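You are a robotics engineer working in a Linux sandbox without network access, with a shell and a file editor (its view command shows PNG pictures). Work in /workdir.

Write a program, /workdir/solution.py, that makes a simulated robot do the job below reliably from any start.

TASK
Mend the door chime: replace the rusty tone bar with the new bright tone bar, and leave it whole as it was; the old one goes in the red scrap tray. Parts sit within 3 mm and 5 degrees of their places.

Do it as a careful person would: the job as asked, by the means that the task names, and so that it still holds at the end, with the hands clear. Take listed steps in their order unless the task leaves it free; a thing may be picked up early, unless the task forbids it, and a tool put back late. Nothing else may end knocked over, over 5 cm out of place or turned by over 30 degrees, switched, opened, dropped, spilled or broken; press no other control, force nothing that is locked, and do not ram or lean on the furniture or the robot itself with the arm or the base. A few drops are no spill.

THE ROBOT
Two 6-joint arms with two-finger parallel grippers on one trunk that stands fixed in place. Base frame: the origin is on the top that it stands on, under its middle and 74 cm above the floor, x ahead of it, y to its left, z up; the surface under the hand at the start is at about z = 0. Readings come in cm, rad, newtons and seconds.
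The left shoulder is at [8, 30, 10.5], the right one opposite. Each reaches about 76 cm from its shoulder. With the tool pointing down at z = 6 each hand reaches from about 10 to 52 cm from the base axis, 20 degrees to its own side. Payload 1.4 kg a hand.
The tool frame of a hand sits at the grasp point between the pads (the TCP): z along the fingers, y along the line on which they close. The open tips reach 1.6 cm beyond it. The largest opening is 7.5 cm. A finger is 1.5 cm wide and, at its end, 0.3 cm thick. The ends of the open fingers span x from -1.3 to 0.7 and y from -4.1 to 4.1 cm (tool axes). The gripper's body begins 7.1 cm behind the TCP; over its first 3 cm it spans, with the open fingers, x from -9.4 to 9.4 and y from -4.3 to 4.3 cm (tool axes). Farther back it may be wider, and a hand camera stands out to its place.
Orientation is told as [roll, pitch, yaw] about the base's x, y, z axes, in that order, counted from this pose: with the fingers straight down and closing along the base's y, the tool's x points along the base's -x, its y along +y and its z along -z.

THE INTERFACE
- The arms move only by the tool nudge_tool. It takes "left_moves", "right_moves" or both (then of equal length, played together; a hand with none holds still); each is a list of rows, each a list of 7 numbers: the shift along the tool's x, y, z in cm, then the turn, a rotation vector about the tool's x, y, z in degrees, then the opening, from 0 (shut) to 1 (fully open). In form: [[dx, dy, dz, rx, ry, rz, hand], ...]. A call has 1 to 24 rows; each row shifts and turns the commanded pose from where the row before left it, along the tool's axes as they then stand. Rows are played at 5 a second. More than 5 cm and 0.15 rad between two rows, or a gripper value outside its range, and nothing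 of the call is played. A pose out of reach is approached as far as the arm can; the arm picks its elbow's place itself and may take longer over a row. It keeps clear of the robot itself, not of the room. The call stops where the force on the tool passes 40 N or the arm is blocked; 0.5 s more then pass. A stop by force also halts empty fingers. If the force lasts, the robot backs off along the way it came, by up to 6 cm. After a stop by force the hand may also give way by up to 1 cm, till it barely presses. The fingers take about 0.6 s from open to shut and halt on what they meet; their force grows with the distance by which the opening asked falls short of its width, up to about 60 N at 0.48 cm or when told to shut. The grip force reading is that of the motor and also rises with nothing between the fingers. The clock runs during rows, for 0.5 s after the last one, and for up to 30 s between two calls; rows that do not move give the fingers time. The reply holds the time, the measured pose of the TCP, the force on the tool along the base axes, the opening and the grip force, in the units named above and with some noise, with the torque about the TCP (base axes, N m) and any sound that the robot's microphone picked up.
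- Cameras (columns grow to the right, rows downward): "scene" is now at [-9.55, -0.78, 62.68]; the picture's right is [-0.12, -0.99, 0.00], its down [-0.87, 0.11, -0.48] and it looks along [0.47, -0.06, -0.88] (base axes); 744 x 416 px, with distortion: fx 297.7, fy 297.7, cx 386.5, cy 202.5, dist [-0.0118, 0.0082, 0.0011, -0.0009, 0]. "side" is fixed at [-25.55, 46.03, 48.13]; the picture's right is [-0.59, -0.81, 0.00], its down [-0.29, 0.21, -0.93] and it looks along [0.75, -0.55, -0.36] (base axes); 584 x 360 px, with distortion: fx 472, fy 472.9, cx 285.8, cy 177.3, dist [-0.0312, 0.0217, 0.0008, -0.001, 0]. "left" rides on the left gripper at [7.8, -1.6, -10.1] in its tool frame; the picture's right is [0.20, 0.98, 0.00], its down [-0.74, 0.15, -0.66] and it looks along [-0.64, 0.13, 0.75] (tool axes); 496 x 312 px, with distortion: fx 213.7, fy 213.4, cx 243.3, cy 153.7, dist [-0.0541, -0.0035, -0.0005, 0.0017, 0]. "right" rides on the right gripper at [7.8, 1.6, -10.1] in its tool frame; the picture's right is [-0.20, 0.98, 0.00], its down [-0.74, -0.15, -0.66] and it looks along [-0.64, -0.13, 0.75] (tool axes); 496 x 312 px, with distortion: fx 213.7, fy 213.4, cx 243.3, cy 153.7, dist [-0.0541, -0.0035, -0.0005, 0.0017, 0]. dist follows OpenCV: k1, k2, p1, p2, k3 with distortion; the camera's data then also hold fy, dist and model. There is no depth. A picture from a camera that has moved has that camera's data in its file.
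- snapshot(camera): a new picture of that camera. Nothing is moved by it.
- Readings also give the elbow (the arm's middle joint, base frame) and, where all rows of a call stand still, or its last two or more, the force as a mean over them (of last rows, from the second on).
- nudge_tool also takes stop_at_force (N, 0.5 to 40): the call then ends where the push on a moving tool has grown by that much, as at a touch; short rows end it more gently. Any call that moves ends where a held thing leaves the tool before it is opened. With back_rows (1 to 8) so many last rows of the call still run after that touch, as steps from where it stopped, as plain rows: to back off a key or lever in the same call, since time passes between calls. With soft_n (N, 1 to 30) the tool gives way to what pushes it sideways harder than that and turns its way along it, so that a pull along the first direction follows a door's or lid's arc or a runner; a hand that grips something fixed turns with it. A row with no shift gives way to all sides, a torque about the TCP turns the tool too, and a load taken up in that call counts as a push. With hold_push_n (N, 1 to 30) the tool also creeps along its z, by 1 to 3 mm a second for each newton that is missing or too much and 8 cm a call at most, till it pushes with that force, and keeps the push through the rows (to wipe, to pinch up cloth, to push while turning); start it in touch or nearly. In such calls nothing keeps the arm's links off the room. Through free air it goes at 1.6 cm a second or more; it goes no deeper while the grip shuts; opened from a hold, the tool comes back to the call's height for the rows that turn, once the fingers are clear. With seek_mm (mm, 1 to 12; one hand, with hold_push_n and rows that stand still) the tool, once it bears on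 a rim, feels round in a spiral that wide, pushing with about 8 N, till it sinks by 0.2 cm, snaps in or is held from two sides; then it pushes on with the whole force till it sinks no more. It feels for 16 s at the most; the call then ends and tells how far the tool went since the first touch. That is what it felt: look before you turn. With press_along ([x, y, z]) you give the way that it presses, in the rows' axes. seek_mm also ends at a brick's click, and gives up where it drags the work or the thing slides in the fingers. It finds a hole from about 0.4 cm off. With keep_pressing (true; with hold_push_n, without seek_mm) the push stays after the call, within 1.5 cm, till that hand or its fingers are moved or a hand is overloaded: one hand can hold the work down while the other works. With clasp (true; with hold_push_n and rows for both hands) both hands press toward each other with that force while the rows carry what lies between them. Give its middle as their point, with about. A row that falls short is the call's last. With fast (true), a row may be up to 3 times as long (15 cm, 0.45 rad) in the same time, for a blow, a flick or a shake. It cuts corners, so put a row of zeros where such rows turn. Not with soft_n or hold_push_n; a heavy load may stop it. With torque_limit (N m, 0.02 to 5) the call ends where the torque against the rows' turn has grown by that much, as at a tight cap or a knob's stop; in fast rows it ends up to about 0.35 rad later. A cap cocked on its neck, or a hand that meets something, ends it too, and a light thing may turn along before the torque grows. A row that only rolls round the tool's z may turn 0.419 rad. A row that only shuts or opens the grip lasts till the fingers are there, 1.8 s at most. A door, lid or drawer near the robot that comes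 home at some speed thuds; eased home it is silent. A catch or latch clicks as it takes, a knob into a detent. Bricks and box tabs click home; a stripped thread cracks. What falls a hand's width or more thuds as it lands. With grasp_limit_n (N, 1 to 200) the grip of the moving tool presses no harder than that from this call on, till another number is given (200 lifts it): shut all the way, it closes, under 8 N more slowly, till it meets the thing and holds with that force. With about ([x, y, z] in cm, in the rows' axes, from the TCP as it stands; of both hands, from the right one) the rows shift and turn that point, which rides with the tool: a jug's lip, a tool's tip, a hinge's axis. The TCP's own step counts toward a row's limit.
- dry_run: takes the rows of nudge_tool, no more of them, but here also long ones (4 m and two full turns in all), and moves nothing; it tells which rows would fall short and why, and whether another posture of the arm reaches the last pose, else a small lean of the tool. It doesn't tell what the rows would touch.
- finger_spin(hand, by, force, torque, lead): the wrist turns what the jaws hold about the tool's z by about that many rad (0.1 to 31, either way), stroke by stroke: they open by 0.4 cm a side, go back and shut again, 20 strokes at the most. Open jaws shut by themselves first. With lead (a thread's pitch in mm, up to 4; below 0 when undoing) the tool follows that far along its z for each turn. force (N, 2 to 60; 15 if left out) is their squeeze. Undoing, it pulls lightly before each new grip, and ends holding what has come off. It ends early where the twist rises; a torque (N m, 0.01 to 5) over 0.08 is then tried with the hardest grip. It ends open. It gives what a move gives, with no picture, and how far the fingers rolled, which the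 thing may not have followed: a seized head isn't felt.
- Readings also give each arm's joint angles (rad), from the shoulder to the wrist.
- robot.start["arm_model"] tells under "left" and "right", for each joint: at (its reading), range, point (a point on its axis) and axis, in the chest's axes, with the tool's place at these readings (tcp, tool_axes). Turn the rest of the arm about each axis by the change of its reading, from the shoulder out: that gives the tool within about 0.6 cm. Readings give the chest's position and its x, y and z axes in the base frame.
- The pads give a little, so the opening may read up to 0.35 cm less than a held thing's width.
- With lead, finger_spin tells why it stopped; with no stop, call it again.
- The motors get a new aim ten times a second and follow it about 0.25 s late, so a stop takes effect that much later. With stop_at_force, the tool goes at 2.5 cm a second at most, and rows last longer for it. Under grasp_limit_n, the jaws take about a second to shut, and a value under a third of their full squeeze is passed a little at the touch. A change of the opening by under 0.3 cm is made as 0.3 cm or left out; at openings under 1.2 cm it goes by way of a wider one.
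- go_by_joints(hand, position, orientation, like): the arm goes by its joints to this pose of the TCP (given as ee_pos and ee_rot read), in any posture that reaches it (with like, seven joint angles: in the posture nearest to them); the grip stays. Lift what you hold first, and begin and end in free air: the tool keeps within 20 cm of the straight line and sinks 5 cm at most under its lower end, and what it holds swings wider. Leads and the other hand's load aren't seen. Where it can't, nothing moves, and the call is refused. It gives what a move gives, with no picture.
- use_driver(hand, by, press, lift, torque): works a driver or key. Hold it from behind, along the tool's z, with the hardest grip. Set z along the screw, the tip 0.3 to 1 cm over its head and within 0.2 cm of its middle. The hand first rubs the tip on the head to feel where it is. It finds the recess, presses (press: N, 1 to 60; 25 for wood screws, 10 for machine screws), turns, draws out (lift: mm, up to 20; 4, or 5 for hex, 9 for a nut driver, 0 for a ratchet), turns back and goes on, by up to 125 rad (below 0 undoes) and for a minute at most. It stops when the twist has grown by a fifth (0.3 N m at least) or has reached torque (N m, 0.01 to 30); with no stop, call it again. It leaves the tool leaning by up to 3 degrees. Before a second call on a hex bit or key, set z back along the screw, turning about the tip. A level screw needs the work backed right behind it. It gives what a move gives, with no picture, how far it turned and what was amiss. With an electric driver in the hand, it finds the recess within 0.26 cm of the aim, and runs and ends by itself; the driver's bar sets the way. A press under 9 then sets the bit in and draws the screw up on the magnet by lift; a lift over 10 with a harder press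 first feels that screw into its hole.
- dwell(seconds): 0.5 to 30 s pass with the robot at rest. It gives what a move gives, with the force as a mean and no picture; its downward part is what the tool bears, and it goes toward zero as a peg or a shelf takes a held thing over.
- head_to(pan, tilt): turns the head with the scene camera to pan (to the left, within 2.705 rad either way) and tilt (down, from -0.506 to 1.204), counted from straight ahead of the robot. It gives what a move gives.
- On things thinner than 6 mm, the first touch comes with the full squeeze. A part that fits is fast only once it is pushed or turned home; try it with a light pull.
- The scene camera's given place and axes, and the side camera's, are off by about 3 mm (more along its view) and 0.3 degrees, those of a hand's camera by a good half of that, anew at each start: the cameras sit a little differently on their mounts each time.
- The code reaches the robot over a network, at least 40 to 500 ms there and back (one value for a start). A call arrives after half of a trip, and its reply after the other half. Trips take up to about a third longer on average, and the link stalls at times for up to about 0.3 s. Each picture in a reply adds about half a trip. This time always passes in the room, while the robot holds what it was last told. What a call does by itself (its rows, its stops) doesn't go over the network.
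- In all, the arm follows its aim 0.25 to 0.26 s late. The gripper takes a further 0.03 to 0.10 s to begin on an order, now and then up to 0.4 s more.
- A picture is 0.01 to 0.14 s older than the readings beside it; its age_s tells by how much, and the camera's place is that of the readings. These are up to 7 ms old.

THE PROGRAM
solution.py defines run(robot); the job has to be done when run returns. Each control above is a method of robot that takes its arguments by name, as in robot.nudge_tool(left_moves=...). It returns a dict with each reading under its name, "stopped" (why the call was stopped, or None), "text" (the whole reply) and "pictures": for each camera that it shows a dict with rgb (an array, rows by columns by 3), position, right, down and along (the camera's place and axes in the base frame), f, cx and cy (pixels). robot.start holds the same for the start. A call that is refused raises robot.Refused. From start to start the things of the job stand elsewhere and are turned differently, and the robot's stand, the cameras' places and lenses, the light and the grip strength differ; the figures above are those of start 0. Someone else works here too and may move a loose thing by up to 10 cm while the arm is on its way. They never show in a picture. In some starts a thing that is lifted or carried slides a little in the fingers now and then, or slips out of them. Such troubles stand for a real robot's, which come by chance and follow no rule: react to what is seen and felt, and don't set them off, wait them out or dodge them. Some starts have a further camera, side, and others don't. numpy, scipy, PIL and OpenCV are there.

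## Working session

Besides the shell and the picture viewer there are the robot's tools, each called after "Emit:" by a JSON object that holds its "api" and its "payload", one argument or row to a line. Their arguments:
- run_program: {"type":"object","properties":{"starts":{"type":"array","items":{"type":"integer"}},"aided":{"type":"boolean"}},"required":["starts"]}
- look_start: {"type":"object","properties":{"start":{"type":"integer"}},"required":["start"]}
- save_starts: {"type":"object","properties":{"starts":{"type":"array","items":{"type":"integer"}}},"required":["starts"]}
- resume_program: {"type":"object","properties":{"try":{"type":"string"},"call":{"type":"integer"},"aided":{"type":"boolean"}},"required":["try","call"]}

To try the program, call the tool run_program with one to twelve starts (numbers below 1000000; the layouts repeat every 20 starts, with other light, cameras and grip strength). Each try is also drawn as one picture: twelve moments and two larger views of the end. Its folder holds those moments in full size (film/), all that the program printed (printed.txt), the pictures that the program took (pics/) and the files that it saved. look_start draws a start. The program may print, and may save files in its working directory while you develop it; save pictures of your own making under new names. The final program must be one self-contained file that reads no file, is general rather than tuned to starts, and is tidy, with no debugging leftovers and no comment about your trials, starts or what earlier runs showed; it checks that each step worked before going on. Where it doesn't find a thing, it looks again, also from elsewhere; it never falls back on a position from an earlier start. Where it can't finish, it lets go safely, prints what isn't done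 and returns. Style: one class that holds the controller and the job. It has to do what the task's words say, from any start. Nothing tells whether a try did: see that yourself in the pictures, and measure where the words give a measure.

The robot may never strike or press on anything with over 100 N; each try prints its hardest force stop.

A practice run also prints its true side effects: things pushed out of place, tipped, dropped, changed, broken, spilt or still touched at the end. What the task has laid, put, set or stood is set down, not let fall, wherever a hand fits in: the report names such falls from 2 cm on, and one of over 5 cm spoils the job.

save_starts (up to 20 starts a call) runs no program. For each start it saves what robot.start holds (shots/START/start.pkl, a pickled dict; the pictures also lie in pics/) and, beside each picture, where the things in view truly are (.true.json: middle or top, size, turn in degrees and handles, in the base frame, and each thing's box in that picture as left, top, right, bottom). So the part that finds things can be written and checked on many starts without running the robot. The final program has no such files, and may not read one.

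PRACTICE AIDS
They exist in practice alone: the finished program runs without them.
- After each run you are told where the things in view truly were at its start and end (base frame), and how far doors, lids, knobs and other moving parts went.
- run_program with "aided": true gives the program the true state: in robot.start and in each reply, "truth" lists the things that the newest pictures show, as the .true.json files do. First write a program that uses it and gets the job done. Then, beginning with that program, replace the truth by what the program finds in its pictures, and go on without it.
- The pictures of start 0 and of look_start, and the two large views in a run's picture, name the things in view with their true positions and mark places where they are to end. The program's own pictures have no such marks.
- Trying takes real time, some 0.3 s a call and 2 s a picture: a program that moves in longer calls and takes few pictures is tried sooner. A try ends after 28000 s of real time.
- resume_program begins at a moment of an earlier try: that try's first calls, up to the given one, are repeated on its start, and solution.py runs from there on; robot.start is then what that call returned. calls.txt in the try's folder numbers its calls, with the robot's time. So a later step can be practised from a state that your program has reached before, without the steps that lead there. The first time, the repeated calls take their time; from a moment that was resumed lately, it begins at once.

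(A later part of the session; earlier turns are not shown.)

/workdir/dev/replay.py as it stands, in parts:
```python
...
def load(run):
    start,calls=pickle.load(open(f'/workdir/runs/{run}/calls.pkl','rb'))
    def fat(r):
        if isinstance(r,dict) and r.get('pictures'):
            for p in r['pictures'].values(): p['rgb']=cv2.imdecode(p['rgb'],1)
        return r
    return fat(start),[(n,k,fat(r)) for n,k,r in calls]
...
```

```bash
cd /workdir; grep -vE " (see|look) " runs/018_start28/log.txt | sed -n '/DROP/,$p' | cut -c1-165 | grep -vE " (sink|settled) " | head -70;  grep -B12 -A8 MISHAP runs/018_start26/log.txt | cut -c1-175
```

```text
 71  91.2 DROP r tip [-1.96 5.97 7.45] lead [-0.05 0.04 -0.51] F [-1.0 -0.9 -0.5] w 1.49 thing [-1.95 6.04 7.08][0.7 -0.9 -0.0] keeper
 73  93.7 MISHAP the keeper slipped out of the fingers
 75  96.3 move r tip [0.23 8.04 9.34] lead [-0.08 0.06 -0.41] F [-2.0 -2.4 -1.7] w 1.09 off [0.07 -0.07 0.41]
 76  97.8 move r tip [0.37 5.24 14.02] lead [-0.24 -0.10 -0.04] F [0.9 0.3 0.3] w 7.49 off [0.23 0.10 0.03]
 78 101.0 move r tip [-1.86 8.98 8.00] lead [-0.00 0.12 -0.77] F [-2.8 -2.3 -1.1] w 7.49 off [0.01 -0.15 0.79]
 80 106.7 move r tip [-4.46 6.41 7.78] lead [-0.28 -0.16 -0.56] F [-0.4 0.8 0.1] w 7.49 off [0.39 0.25 0.58]
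 82 112.4 move r tip [-1.74 3.09 8.15] lead [-0.13 0.02 -0.88] F [0.2 0.1 -0.4] w 7.49 off [0.11 -0.01 0.94]
 83 112.4 EXAMINED [36.83539978  3.28016813  3.31525413] [-5.05256401e-04 -9.30888339e-03  9.99956544e-01] [(np.float64(1.0), np.float64(0.21)), (np.float64(1.0), np
 84 118.3 move r tip [-1.71 6.07 7.48] lead [-0.17 0.02 -0.90] F [-0.1 -0.7 -0.5] w 3.17 off [0.15 -0.06 0.90]
 86 119.9 move r tip [-1.64 6.14 5.41] lead [-0.18 0.00 -0.88] F [0.1 0.3 0.5] w 3.17 off [0.18 0.03 0.93]
 92 125.8 gripped r tip [-1.73 6.46 3.01] lead [-0.33 -0.40 -0.84] F [1.0 2.3 -0.5] w 1.35 
 94 129.0 DROP r tip [-0.26 8.08 5.30] lead [-0.11 -0.19 -0.78] F [2.0 1.6 0.0] w 1.35 thing [-0.30 7.90 4.86][0.7 -0.9 -16.7] keeper
 96 131.0 MISHAP the keeper slipped out of the fingers
 98 133.6 move r tip [-0.07 8.16 9.79] lead [0.01 0.06 -0.68] F [-2.1 -1.0 -1.2] w 1.09 off [-0.01 -0.06 0.70]
 99 135.1 move r tip [0.15 5.33 14.57] lead [-0.21 -0.31 -0.55] F [0.1 0.4 0.7] w 7.46 off [0.20 0.30 0.57]
101 138.8 move r tip [-0.54 10.49 7.07] lead [0.17 0.32 0.04] F [1.7 1.7 0.7] w 7.46 off [-0.14 -0.38 -0.12]
103 144.3 move r tip [-3.18 7.85 7.69] lead [-0.18 0.05 -0.47] F [0.4 1.3 -0.1] w 7.46 off [0.19 -0.05 0.48]
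105 149.9 move r tip [-0.28 4.85 8.07] lead [-0.04 -0.07 -0.81] F [-1.8 -1.3 -1.7] w 7.46 off [-0.00 0.04 0.87]
106 149.9 EXAMINED [38.31384159  4.99551222  3.34429877] [-1.94164238e-03 -4.43098533e-04  9.99998017e-01] [(np.float64(0.94), np.float64(0.05)), (np.float64(1.0), n
107 153.9 move r tip [-0.36 7.52 7.16] lead [-0.02 0.31 -0.58] F [-1.3 -1.6 0.2] w 3.23 off [0.03 -0.31 0.58]
109 155.5 move r tip [-0.12 7.97 5.59] lead [-0.30 0.04 -1.06] F [2.1 1.9 0.9] w 3.23 off [0.25 0.04 1.11]
114 160.9 gripped r tip [-0.60 7.98 3.01] lead [-0.16 0.01 -0.72] F [2.5 1.6 1.6] w 1.39 
116 162.3 move r tip [-0.11 8.21 4.11] lead [0.07 -0.10 -0.41] F [0.7 -0.2 -0.8] w 1.39 thing [-0.11 8.30 3.66][0.3 -0.4 0.1] off [-0.12 0.19 0.46]
128 174.1 move r tip [-3.80 -3.79 8.36] lead [-0.12 -0.19 -0.37] F [0.6 0.0 -0.6] w 3.17 off [0.18 0.21 0.39]
130 175.7 move r tip [-3.95 -4.06 6.34] lead [-0.04 -0.01 -0.52] F [-0.2 -0.3 0.2] w 3.17 off [0.03 -0.06 0.47]
138 182.7 gripped r tip [-4.08 -3.97 4.30] lead [-0.10 0.03 -0.64] F [-0.6 0.5 0.9] w 1.49 
140 184.2 pull r tip [-4.06 -3.98 4.36] lead [-0.09 0.03 0.04] F [-1.2 0.7 -3.8] w 1.49 -3.8 -0.2
141 185.4 pull r tip [-4.07 -3.97 4.36] lead [-0.10 0.01 0.71] F [-3.1 -0.8 -6.8] w 1.49 -6.8 -0.3
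142 186.4 pull r tip [-4.10 -3.99 4.38] lead [-0.06 0.02 1.22] F [0.3 0.9 -8.2] w 1.49 -8.2 1.1
143   HEARD pop
143 187.4 pull r tip [-3.88 -3.87 6.26] lead [-0.24 -0.08 -0.23] F [0.4 -0.3 -0.6] w 1.49 -0.6 0.0
144 188.2 move r tip [-4.01 -4.06 6.47] lead [-0.02 0.08 -0.19] F [-2.0 -0.2 -1.2] w 1.49 thing [-4.01 -4.08 6.02][0.5 -0.6 -0.1] off [0.02 -0.10 0.21]
145 189.7 DROP r tip [-2.25 -0.10 7.39] lead [-0.04 0.07 -0.42] F [-2.7 -2.3 -0.6] w 1.49 thing [-2.24 -0.12 6.94][0.8 -1.0 0.0] keeper
147 191.7 MISHAP the keeper slipped out of the fingers
149 194.5 move r tip [-1.02 2.57 11.70] lead [0.03 -0.01 -0.26] F [1.5 0.9 1.1] w 1.09 off [-0.04 0.00 0.28]
150 196.0 move r tip [-1.05 -0.39 14.01] lead [0.07 -0.07 -0.03] F [0.3 0.0 -0.4] w 7.46 off [-0.08 0.08 0.01]
152 199.5 move r tip [-1.74 2.96 8.09] lead [-0.26 -0.02 -0.88] F [-0.3 -0.3 -0.1] w 7.46 off [0.28 -0.10 0.89]
154 205.2 move r tip [-4.84 0.13 7.53] lead [-0.15 0.00 -0.34] F [2.4 2.4 -0.7] w 7.46 off [0.20 0.09 0.33]
156 210.5 move r tip [-1.75 -2.94 7.86] lead [-0.11 -0.11 -0.61] F [-1.3 -0.7 -1.0] w 7.46 off [0.13 0.10 0.66]
157 210.5 EXAMINED [36.6307218  -2.86502203  3.37230546] [6.16937768e-03 5.85510224e-04 9.99980798e-01] [(np.float64(1.0), np.float64(0.17)), (np.float64(0.72), np.f
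158 217.0 move r tip [-1.97 0.02 7.42] lead [-0.15 -0.07 -0.78] F [1.1 0.1 0.8] w 3.23 off [0.08 0.04 0.73]
160 218.3 move r tip [-1.76 0.09 5.34] lead [-0.13 -0.10 -0.68] F [-0.5 0.3 0.8] w 3.23 off [0.12 0.08 0.74]
165 223.0 MISHAP the fingers did not get down beside the keeper
167 225.6 move r tip [-1.86 -0.12 8.40] lead [-0.02 -0.01 0.04] F [0.4 0.2 -0.6] w 3.83 off [0.03 -0.00 -0.01]
168 227.1 move r tip [-1.69 0.14 7.56] lead [-0.18 -0.14 -0.83] F [-0.5 0.4 -0.4] w 3.23 off [0.18 0.14 0.86]
170 228.7 move r tip [-1.78 0.05 5.38] lead [-0.08 -0.08 -0.74] F [0.1 -0.3 -0.1] w 3.23 off [0.09 0.04 0.78]
175 233.3 MISHAP the fingers did not get down beside the keeper
177 235.9 move r tip [-2.02 -0.11 8.21] lead [0.03 0.02 0.06] F [0.1 -1.3 -1.0] w 3.83 off [-0.02 -0.03 -0.05]
178 237.4 move r tip [-1.80 0.00 7.54] lead [-0.10 -0.01 -0.81] F [0.5 0.6 0.7] w 3.23 off [0.09 0.01 0.84]
180 239.0 move r tip [-1.71 0.02 5.40] lead [-0.11 -0.14 -0.75] F [-0.4 -0.5 0.6] w 3.23 off [0.17 0.03 0.79]
185 243.6 MISHAP the fingers did not get down beside the keeper
187 246.2 move r tip [-1.81 -0.05 8.64] lead [-0.05 -0.01 -0.07] F [1.0 1.0 -0.3] w 3.83 off [0.05 -0.00 0.09]
188 247.8 move r tip [-1.79 0.02 7.55] lead [-0.11 -0.01 -0.80] F [-0.3 0.1 -0.7] w 3.23 off [0.11 0.00 0.84]
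190 249.4 move r tip [-1.80 0.06 5.42] lead [-0.11 -0.05 -0.75] F [-0.1 1.5 1.1] w 3.23 off [0.09 0.06 0.81]
196 254.8 MISHAP the fingers did not get down beside the keeper
198 257.4 move r tip [-2.06 -0.03 8.43] lead [-0.05 -0.02 0.07] F [-0.7 0.0 -0.2] w 3.83 off [0.06 0.03 -0.05]
199 258.9 move r tip [-1.88 0.09 7.57] lead [-0.04 -0.08 -0.81] F [0.3 0.2 0.8] w 3.23 off [0.03 0.07 0.86]
201 260.5 move r tip [-1.74 -0.09 5.36] lead [-0.10 -0.02 -0.70] F [-0.2 0.0 0.8] w 3.23 off [0.16 -0.09 0.75]
206 265.1 MISHAP the fingers did not get down beside the keeper
208 267.6 move r tip [-1.94 -0.28 8.55] lead [0.09 0.06 0.04] F [1.0 0.9 -0.5] w 3.83 off [-0.08 -0.07 -0.03]
209 268.7 move r tip [-1.87 0.01 7.26] lead [-0.03 -0.01 -0.53] F [-0.6 1.2 0.5] w 3.23 off [0.03 0.01 0.56]
211 270.2 move r tip [-1.89 0.01 5.40] lead [-0.04 0.01 -0.76] F [0.5 -0.3 0.6] w 3.23 off [0.03 0.01 0.79]
216 274.8 MISHAP the fingers did not get down beside the keeper
218 277.2 move r tip [-1.90 0.07 8.34] lead [-0.04 0.01 -0.01] F [0.0 -1.0 -1.1] w 3.83 off [0.04 0.00 0.02]
219 278.2 move r tip [-1.87 0.12 7.49] lead [-0.05 -0.10 -0.75] F [-0.1 -0.1 0.9] w 3.23 off [0.04 0.10 0.78]
221 280.0 move r tip [-1.75 0.09 5.36] lead [-0.12 -0.14 -0.71] F [-0.2 0.5 0.5] w 3.23 off [0.15 0.10 0.75]
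230 288.9 gripped r tip [-1.84 0.06 3.46] lead [-0.12 -0.20 -0.85] F [-0.5 1.0 3.7] w 1.35 
232 294.1 move r tip [0.24 5.44 5.10] lead [-0.20 -0.06 -0.94] F [-0.6 0.5 0.5] w 1.32 thing [0.25 5.38 4.19][0.3 -0.8 -0.2] off [0.21 0.06 0.99]
244 304.8 MISHAP the keeper is not where it was set down
246 307.8 move r tip [-0.01 5.26 9.63] lead [-0.08 0.04 0.04] F [0.3 -0.4 -0.6] w 3.83 off [0.06 0.05 -0.07]
108 129.0 see rusty bar sc 0.84 sup 40 at [-2.02 26.17 4.20][1.0 -0.5 0.2] x [0.03 -0.01 -0.00][0.0 0.0 -0.0]
109 130.1 sink r tip [-2.13 26.19 4.02] lead [0.12 0.06 -0.39] F [0.8 1.5 0.2] w 2.09 thing [-2.10 26.15 4.17][1.0 -0.3 0.3] off [-0.17 -0.08 3.56]
110 130.9 sink r tip [-2.13 26.18 4.02] lead [0.24 0.12 -0.79] F [0.8 1.1 -0.4] w 2.09 thing [-2.10 26.14 4.17][1.0 -0.3 0.3] off [-0.17 -0.08 3.56]
111 131.7 sink r tip [-2.13 26.18 4.01] lead [0.35 0.18 -1.18] F [0.6 -0.1 -0.9] w 2.09 thing [-2.10 26.14 4.17][1.0 -0.3 0.3] off [-0.17 -0.08 3.55]
115 135.2 look right sc 1.00 sup 16 x [-0.08 0.02 -0.06][0.0 -0.1 -0.0] g [1.0 1.2 1.2]
115 135.2 see rusty bar sc 1.00 sup 48 at [-2.33 25.66 1.71][-0.0 0.0 -0.5] x [0.14 -0.09 0.10][-0.0 0.0 -0.6]
116 141.0 move r tip [-3.15 -25.50 6.16] lead [0.63 0.01 -1.27] F [0.1 0.1 -0.1] w 3.79 off [-0.65 0.02 1.30]
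117 141.0 look right sc 0.88 sup 10 x [0.01 0.11 0.01][-0.2 0.1 -0.0] g [0.9 0.9 0.9]
117 141.0 see bright bar sc 0.97 sup 61 at [-2.68 -25.53 2.12][-1.5 -0.4 -0.2] x [-0.18 -0.03 0.12][-1.5 -0.4 -0.2]
118 142.5 move r tip [-3.13 -25.79 4.42] lead [0.45 0.23 -1.55] F [-0.1 -0.7 -0.4] w 3.79 off [-0.45 -0.23 1.55]
119 142.5 look right sc 0.88 sup 10 x [-0.06 0.11 0.02][-0.2 0.0 -0.0] g [1.0 1.0 1.1]
119 142.5 see bright bar sc 0.98 sup 70 at [-2.69 -25.45 2.13][-1.6 -0.4 0.0] x [-0.01 0.08 0.01][-0.1 -0.0 0.2]
121 145.0 MISHAP the right hand met something on its way
123 147.6 move r tip [-3.60 -25.86 8.21] lead [0.06 -0.04 0.01] F [0.7 0.1 -0.8] w 4.40 off [-0.06 0.04 -0.01]
124 148.8 move r tip [-2.70 -25.69 5.59] lead [0.02 0.21 -0.60] F [-0.5 0.0 1.1] w 3.79 off [-0.02 -0.21 0.60]
125 148.8 look right sc 0.99 sup 13 x [-0.02 0.10 0.02][-0.1 0.0 -0.0] g [0.9 0.9 0.9]
125 148.8 see bright bar sc 0.97 sup 63 at [-2.66 -25.45 2.14][-1.8 -0.5 -0.0] x [0.03 0.01 0.01][-0.1 -0.1 -0.0]
126 150.3 move r tip [-2.52 -25.71 3.43] lead [-0.13 0.24 -0.53] F [0.7 -0.4 1.0] w 3.79 off [0.13 -0.24 0.54]
127 150.3 look right sc 0.94 sup 11 x [-0.05 0.10 0.02][-0.1 0.0 -0.0] g [0.8 0.8 0.9]
127 150.3 see bright bar sc 0.98 sup 72 at [-2.67 -25.43 2.12][-1.5 -0.5 0.1] x [-0.01 0.01 -0.02][0.2 0.0 0.1]
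128 151.6 settled r tip [-2.74 -25.55 2.85] lead [-0.05 0.32 -0.45] F [0.4 0.0 0.0] w 3.29 off [-0.07 -0.10 -0.03]
```

```bash
cd /workdir; cat > dev/texts.py <<'E'
import sys,pickle
start,calls=pickle.load(open(f'/workdir/runs/{sys.argv[1]}/calls.pkl','rb'))
for i,(n,k,r) in enumerate(calls,1):
    if isinstance(r,dict):
        t=r['text'].split('\n'); odd=[l for l in t if not l.startswith(('t:','left_','right_','chest','head','picture'))]
        s=' / '.join(odd)
        if n=='nudge_tool' and (len(sys.argv)>2 and str(i) in sys.argv[2:] or len(sys.argv)==2 and len(s)>60): print(i,s[:420])
E
python3 dev/texts.py 018_start26 | head -20; echo; python3 dev/texts.py 018_start28 | head;  python3 dev/texts.py 018_start26 107 109 110 111; grep -E " (move|sink|settled) " runs/018_start28/log.txt | head -24 | cut -c1-110
```

```text
1 right joints allow a turn about the tool's z of: [3.142, -1.047]
3 right joints allow a turn about the tool's z of: [3.142, -1.047]
5 right joints allow a turn about the tool's z of: [3.142, -1.047]
6 right joints allow a turn about the tool's z of: [3.142, -1.047]
7 right joints allow a turn about the tool's z of: [3.142, -1.047]
8 right joints allow a turn about the tool's z of: [3.142, -1.047]
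9 right joints allow a turn about the tool's z of: [3.142, -1.047]
10 right joints allow a turn about the tool's z of: [3.142, -1.047]
12 right joints allow a turn about the tool's z of: [3.142, -1.047]
13 right joints allow a turn about the tool's z of: [3.142, -1.047] / heard: pop
14 right joints allow a turn about the tool's z of: [3.142, -1.047]
15 right joints allow a turn about the tool's z of: [2.618, -1.745]
17 right joints allow a turn about the tool's z of: [2.618, -1.745]
18 right joints allow a turn about the tool's z of: [2.618, -1.745]
19 right joints allow a turn about the tool's z of: [2.618, -1.745]
20 right joints allow a turn about the tool's z of: [2.618, -1.745]
21 right joints allow a turn about the tool's z of: [2.618, -1.745]
22 right joints allow a turn about the tool's z of: [2.618, -1.745]
23 right joints allow a turn about the tool's z of: [2.618, -1.745]
25 right joints allow a turn about the tool's z of: [3.142, -1.047]

1 right joints allow a turn about the tool's z of: [2.967, -1.222]
3 right joints allow a turn about the tool's z of: [2.967, -1.222]
5 right joints allow a turn about the tool's z of: [2.967, -1.222]
6 right joints allow a turn about the tool's z of: [2.967, -1.222]
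7 right joints allow a turn about the tool's z of: [2.967, -1.222]
8 right joints allow a turn about the tool's z of: [2.967, -1.222]
9 right joints allow a turn about the tool's z of: [2.967, -1.222]
11 right joints allow a turn about the tool's z of: [2.967, -1.222]
12 right joints allow a turn about the tool's z of: [2.967, -1.222] / heard: pop
13 right joints allow a turn about the tool's z of: [2.967, -1.222]
107 right hand out of reach, approached as far as the arm can: row 2 (row 2: the arm would meet the other arm; short by 0.6 cm and 0.0 rad) / right joints allow a turn about the tool's z of: [2.618, 0.0]
109 right hand out of reach, approached as far as the arm can: row 1 (row 1: the arm would meet the other arm; short by 0.4 cm and 0.0 rad) / right joints allow a turn about the tool's z of: [2.618, 0.0]
110 right hand out of reach, approached as far as the arm can: row 1 (row 1: the arm would meet the other arm; short by 0.4 cm and 0.0 rad) / right joints allow a turn about the tool's z of: [2.618, 0.0]
111 right hand out of reach, approached as far as the arm can: row 1 (row 1: the arm would meet the other arm; short by 0.4 cm and 0.0 rad) / right joints allow a turn about the tool's z of: [2.618, 0.0]
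  1   6.2 move r tip [-0.03 -0.14 10.29] lead [0.03 0.14 -0.08] F [-0.7 -0.6 -1.2] w 5.21 off [-0.03 -0.14 0.0
  3   7.8 move r tip [-0.12 0.05 8.23] lead [0.11 -0.06 -0.12] F [-2.9 -2.1 -0.7] w 5.21 off [-0.12 0.05 0.12]
  5   9.5 settled r tip [-0.02 0.09 8.14] lead [0.13 -0.14 -0.13] F [-0.5 -0.7 -0.3] w 4.69 off [-0.01 0.08 0.
  6  10.5 sink r tip [0.10 -0.00 7.64] lead [0.06 -0.12 -0.22] F [0.3 0.0 -0.6] w 4.69 off [0.11 -0.01 1.10]
  7  11.5 sink r tip [0.11 0.03 7.03] lead [0.02 -0.14 -0.20] F [0.4 0.7 1.6] w 4.69 off [0.11 0.02 0.49]
  8  12.3 sink r tip [0.09 -0.03 6.49] lead [-0.02 -0.10 -0.07] F [1.4 0.5 0.6] w 4.69 off [0.10 -0.03 -0.04]
 13  17.5 move r tip [-0.10 -0.11 7.49] lead [0.07 0.05 0.34] F [1.2 0.8 -1.5] w 3.56 thing [-0.15 -0.09 3.04]
 14  18.5 move r tip [-0.24 -0.31 9.38] lead [-17.29 -2.99 -4.01] F [-1.8 0.0 -2.1] w 3.56 thing [-0.29 -0.30 
 17  25.2 sink r tip [-9.87 -2.29 8.57] lead [-2.66 -0.09 0.33] F [5.6 0.8 -2.9] w 3.56 thing [-9.54 -2.15 4.1
 18  28.2 sink r tip [-18.15 -3.32 8.39] lead [-0.24 0.13 -0.03] F [0.9 0.2 -1.6] w 3.56 thing [-18.24 -3.22 3
 19  29.0 sink r tip [-18.07 -3.32 8.15] lead [-0.10 0.12 -0.19] F [0.1 0.2 -1.3] w 3.56 thing [-18.16 -3.21 3
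 20  29.8 sink r tip [-17.94 -3.24 7.94] lead [-0.07 0.04 -0.38] F [-0.9 0.3 -1.2] w 3.56 thing [-18.02 -3.12 
 21  30.6 sink r tip [-17.95 -3.28 7.57] lead [0.01 0.02 -0.41] F [0.0 0.0 -1.3] w 3.56 thing [-18.03 -3.16 3.
 22  31.4 sink r tip [-17.81 -3.34 7.19] lead [-0.04 0.05 -0.42] F [0.1 -0.2 -1.5] w 3.56 thing [-17.89 -3.21 
 23  32.2 sink r tip [-17.76 -3.28 6.73] lead [-0.11 0.01 -0.37] F [-0.9 1.0 -1.0] w 3.56 thing [-17.84 -3.16 
 24  33.1 sink r tip [-17.84 -3.43 6.27] lead [-0.10 0.12 -0.31] F [-0.4 -0.4 -2.7] w 3.56 thing [-17.92 -3.31
 25  33.9 sink r tip [-17.90 -3.35 5.89] lead [-0.05 0.11 -0.34] F [0.7 0.0 -1.4] w 3.56 thing [-17.97 -3.23 1
 26  34.7 sink r tip [-17.84 -3.32 5.50] lead [-0.07 0.10 -0.34] F [0.3 0.1 -1.2] w 3.56 thing [-17.92 -3.20 1
 27  35.5 sink r tip [-17.79 -3.35 5.04] lead [-0.11 0.13 -0.29] F [0.3 0.6 -1.4] w 3.56 thing [-17.87 -3.23 0
 28  36.3 sink r tip [-17.88 -3.27 4.61] lead [-0.07 0.07 -0.26] F [0.9 0.3 -0.6] w 3.56 thing [-17.95 -3.14 0
 29  37.1 sink r tip [-17.82 -3.35 4.23] lead [-0.10 0.10 -0.29] F [-0.5 0.8 0.4] w 3.56 thing [-17.90 -3.23 -
 30  37.9 sink r tip [-17.83 -3.34 4.22] lead [-0.11 0.10 -0.67] F [-0.5 1.6 3.0] w 3.56 thing [-17.91 -3.22 -
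 31  38.7 sink r tip [-17.82 -3.38 4.17] lead [-0.12 0.14 -1.02] F [-1.1 2.9 6.2] w 3.56 thing [-17.88 -3.25 -
 32  39.5 sink r tip [-17.82 -3.36 4.14] lead [-0.14 0.15 -1.39] F [-1.9 1.3 9.6] w 3.56 thing [-17.88 -3.23 -
```

```bash
cd /workdir; sed -i 's/odd=\[l for l in t if not l.startswith((/odd=[l for l in t if "joints allow" not in l and not l.startswith((/; s/len(s)>60/len(s)>20/' dev/texts.py; python3 dev/texts.py 018_start28 | head -12; for r in runs/01[0-7]*; do echo $r $(python3 dev/texts.py $(basename $r) 2>/dev/null | grep -c "out of reach"); done; sed -n 14,24p runs/018_start28/log.txt | cut -c1-170
```

```text
14 right hand out of reach, approached as far as the arm can: row 2 (row 2: joint 4 at its end (1 is at the shoulder); short by 0.8 cm and 0.017 rad)
runs/010_start20 3
runs/010_start26 27
runs/010_start28 13
runs/010_start32 2
runs/011_start20 0
runs/011_start26 0
runs/011_start28 2
runs/011_start32 0
runs/012_start20 1
runs/012_start22 0
runs/012_start26 8
runs/012_start27 0
runs/012_start28 1
runs/012_start32 6
runs/013_start32 8
runs/014_start32 0
runs/015_start32 2
runs/016_start22 0
runs/017_start22 0
  0   0.0 see scrap tray sc 0.27 sup 10 at [-1.32 33.84 1.06][-1.3 9.5 -1.2] x [1.00 -0.86 -0.15][7.7 9.4 -2.1]
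  0   0.0 see scrap tray sc 0.30 sup 11 at [-1.81 32.86 1.33][0.2 1.8 -0.6] x [0.31 0.36 0.13][0.2 1.8 -0.7]
  0   0.0 see scrap tray sc 0.23 sup 8 at [-1.94 36.87 1.07][-5.0 0.9 -2.0] x [0.17 0.32 0.11][2.2 0.7 -2.2]
  0   0.0 see scrap tray sc 0.61 sup 27 at [-1.25 26.69 0.40][-2.9 -2.9 -2.2] x [0.74 -3.73 -0.81][-2.9 -2.9 -2.3]
  0   0.0 see scrap tray sc 0.25 sup 9 at [-1.62 38.56 0.86][-3.1 3.3 -1.0] x [0.55 -0.01 0.06][2.9 3.2 -1.3]
  1   6.2 move r tip [-0.03 -0.14 10.29] lead [0.03 0.14 -0.08] F [-0.7 -0.6 -1.2] w 5.21 off [-0.03 -0.14 0.08]
  2   6.2 look right sc 0.99 sup 354 x [1.41 -1.03 0.01][-1.8 4.6 2.5] g [0.8 0.8 0.8]
  3   7.8 move r tip [-0.12 0.05 8.23] lead [0.11 -0.06 -0.12] F [-2.9 -2.1 -0.7] w 5.21 off [-0.12 0.05 0.12]
  4   7.8 look right sc 0.99 sup 349 x [0.08 -0.25 -0.13][0.2 0.1 0.3] g [0.7 0.7 0.7]
  5   9.5 settled r tip [-0.02 0.09 8.14] lead [0.13 -0.14 -0.13] F [-0.5 -0.7 -0.3] w 4.69 off [-0.01 0.08 0.03]
  6  10.5 sink r tip [0.10 -0.00 7.64] lead [0.06 -0.12 -0.22] F [0.3 0.0 -0.6] w 4.69 off [0.11 -0.01 1.10]
```

```bash
cd /workdir; python3 - <<'E'
import pickle,re,glob
start,calls=pickle.load(open('runs/018_start28/calls.pkl','rb'))
n,k,r=calls[13]; print(len(k['right_moves']),r['stopped']); print(r['text'][:900])
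for d in sorted(glob.glob('runs/01[1-5]*')):
    start,calls=pickle.load(open(d+'/calls.pkl','rb')); t=0
    for i,(n,k,r) in enumerate(calls,1):
        if isinstance(r,dict) and 't' in r:
            if 'out of reach' in r['text'] and n=='nudge_tool':
                rows=k.get('right_moves') or k.get('left_moves')
                l=[l for l in r['text'].split('\n') if 'out of reach' in l][0]
                print(d[5:],i,len(rows),'%.1f'%(r['t']-t),l[:10],l[55:190])
            t=r['t']
E
```

```text
20 None
t: 18.5
left_ee_pos: [39.73, 29.66, 12.5]
left_ee_rot: [-0.005, 0.01, 0.002]
left_contact_force: [0.4, -0.4, -0.6]
left_torque: [-0.03, 0.0, -0.04]
left_width: 7.49
left_finger_force: 0.1
left_joint angles: [0.007, 0.44, 0.0, 1.288, 1.422, 1.566, 0.007]
left_elbow: [19.21, 29.92, 34.41]
right_ee_pos: [39.65, -4.59, 10.9]
right_ee_rot: [0.052, -0.089, 1.524]
right_contact_force: [-1.8, 0.0, -2.1]
right_torque: [-0.02, 0.01, 0.0]
right_width: 3.56
right_finger_force: 59.2
right_joint angles: [0.684, 0.747, 0.0, 0.85, 1.524, 1.47, -0.841]
right_elbow: [21.4, -17.43, 29.91]
right hand out of reach, approached as far as the arm can: row 2 (row 2: joint 4 at its end (1 is at the shoulder); short by 0.8 cm and 0.017 rad)
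right joints allow a turn about the tool's z of: [0.0, -1.222]
chest position: [-0.0, -0.0, 10.52]
chest axes: [[1.0, 0.0, 0.0], [0.0, 1.0, 0.0], [0.0, 0.0, 1.0]]
head pan, til
011_start28 15 20 1.1 right hand an: row 2 (row 2: joint 4 at its end (1 is at the shoulder); short by 0.8 cm and 0.0 rad)
011_start28 94 16 4.0 right hand an: row 14 (row 14: joint 4 at its end (1 is at the shoulder); short by 0.9 cm and 0.0 rad)
012_start20 458 4 0.8 left hand  n: row 1 (row 1: joint 4 at its end (1 is at the shoulder); short by 0.8 cm and 0.0 rad)
012_start26 203 11 2.3 right hand an: row 4 (row 4: joint 4 at its end (1 is at the shoulder); short by 2.4 cm and 0.017 rad)
012_start26 209 4 1.1 left hand  n: row 2 (row 2: joint 4 at its end (1 is at the shoulder); short by 0.8 cm and 0.0 rad)
012_start26 231 11 2.3 right hand an: row 4 (row 4: joint 4 at its end (1 is at the shoulder); short by 2.4 cm and 0.017 rad)
012_start26 237 5 1.1 left hand  n: row 2 (row 2: joint 4 at its end (1 is at the shoulder); short by 0.7 cm and 0.0 rad)
012_start26 259 11 2.1 right hand an: row 3 (row 3: joint 4 at its end (1 is at the shoulder); short by 0.8 cm and 0.0 rad)
012_start26 267 4 1.1 left hand  n: row 2 (row 2: joint 4 at its end (1 is at the shoulder); short by 0.9 cm and 0.0 rad)
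012_start26 289 11 2.5 right hand an: row 4 (row 4: joint 4 at its end (1 is at the shoulder); short by 2.5 cm and 0.017 rad)
012_start26 295 4 1.1 left hand  n: row 2 (row 2: joint 4 at its end (1 is at the shoulder); short by 0.9 cm and 0.0 rad)
012_start28 15 20 1.0 right hand an: row 2 (row 2: joint 4 at its end (1 is at the shoulder); short by 0.8 cm and 0.0 rad)
012_start32 112 14 3.4 right hand an: row 13 (row 13: joint 4 at its end (1 is at the shoulder); short by 0.8 cm and 0.035 rad)
012_start32 124 4 1.0 left hand  n: row 1 (row 1: joint 4 at its end (1 is at the shoulder); short by 0.4 cm and 0.0 rad)
012_start32 152 14 3.2 right hand an: row 13 (row 13: joint 4 at its end (1 is at the shoulder); short by 1.2 cm and 0.052 rad)
012_start32 164 4 0.8 left hand  n: row 1 (row 1: joint 4 at its end (1 is at the shoulder); short by 0.3 cm and 0.0 rad)
012_start32 194 14 3.2 right hand an: row 13 (row 13: joint 4 at its end (1 is at the shoulder); short by 2.1 cm and 0.07 rad)
012_start32 208 4 0.8 left hand  n: row 1 (row 1: joint 4 at its end (1 is at the shoulder); short by 1.1 cm and 0.0 rad)
013_start32 43 5 1.3 left hand  n: row 2 (row 2: the arm would meet the other arm; short by 1.6 cm and 0.017 rad)
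013_start32 45 14 1.0 left hand  n: row 1 (row 1: the arm would meet the other arm; short by 0.4 cm and 0.0 rad)
013_start32 46 14 0.9 left hand  n: row 1 (row 1: the arm would meet the other arm; short by 0.5 cm and 0.0 rad)
013_start32 47 14 0.7 left hand  n: row 1 (row 1: the arm would meet the other arm; short by 0.5 cm and 0.0 rad)
013_start32 48 14 0.8 left hand  n: row 1 (row 1: the arm would meet the other arm; short by 0.5 cm and 0.0 rad)
013_start32 49 14 0.7 left hand  n: row 1 (row 1: the arm would meet the other arm; short by 0.4 cm and 0.0 rad)
013_start32 50 14 0.8 left hand  n: row 1 (row 1: the arm would meet the other arm; short by 0.5 cm and 0.0 rad)
013_start32 78 22 3.2 right hand an: row 13 (row 13: the arm would meet the other arm; short by 0.5 cm and 0.0 rad)
015_start32 131 15 3.3 right hand an: row 12 (row 12: joint 4 at its end (1 is at the shoulder); short by 0.2 cm and 0.087 rad)
015_start32 142 4 1.2 right hand an: row 3 (row 3: joint 4 at its end (1 is at the shoulder); short by 0.9 cm and 0.0 rad)
```

```bash
cd /workdir; RAW=1 SC=1.6 python3 dev/replay.py 018_start28 151 153 155 157 | tail -1; grep -E "^(15[1-7]|16[0-5]|24[0-4]) .*(look|sink|EXAM)" runs/018_start28/log.txt | cut -c1-250 | sed 's/np.float64//g'; grep -E "^24[34] " runs/018_start28/log.txt | cut -c1-200
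```

```text
The keeper slipped out of the fingers.
151 196.0 look right sc 0.97 sup 170 x [0.13 -0.01 -0.01][0.0 0.0 0.1] g [0.9 0.9 1.0]
153 199.5 look right sc 0.89 sup 160 x [-0.03 0.10 0.03][-0.0 0.0 -0.1] g [0.7 0.7 0.8]
155 205.2 look right sc 0.90 sup 148 x [-0.00 -0.03 -0.02][-0.0 0.0 -0.1] g [0.9 0.9 0.9]
157 210.5 look right sc 0.95 sup 187 x [0.12 -0.02 0.03][0.0 -0.0 0.0] g [0.8 0.8 0.8]
157 210.5 EXAMINED [36.6307218  -2.86502203  3.37230546] [6.16937768e-03 5.85510224e-04 9.99980798e-01] [((1.0), (0.17)), ((0.72), (0.08))]
161 218.3 look right sc 0.92 sup 178 x [-0.05 -0.08 -0.03][0.1 0.0 0.0] g [0.9 0.8 0.8]
163 220.8 sink r tip [-1.80 0.02 4.58] lead [-0.22 -0.18 -1.20] F [-2.2 0.2 5.9] w 2.74 off [0.08 0.03 1.48]
164 221.8 sink r tip [-1.79 0.01 4.60] lead [-0.28 -0.19 -1.78] F [-1.8 -0.4 7.0] w 2.74 off [0.07 0.01 1.50]
240 300.8 sink r tip [0.03 5.42 3.33] lead [-0.08 -0.10 -1.95] F [-0.4 -0.7 4.6] w 1.32 thing [0.01 5.37 2.68][1.2 -0.6 -0.1] off [-0.01 0.03 1.17]
244 304.8 look right sc 0.75 sup 147 x [-0.11 0.03 0.12][-0.0 -0.1 -0.0] g [0.7 0.7 0.7]
244 304.8 look right sc 0.75 sup 147 x [-0.11 0.03 0.12][-0.0 -0.1 -0.0] g [0.7 0.7 0.7]
244 304.8 see keeper sc 1.00 sup 6 at [0.05 5.25 2.50][0.0 0.0 -0.1] x [0.06 -0.16 -0.00][0.0 0.0 -0.0]
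244 304.8 MISHAP the keeper is not where it was set down
```

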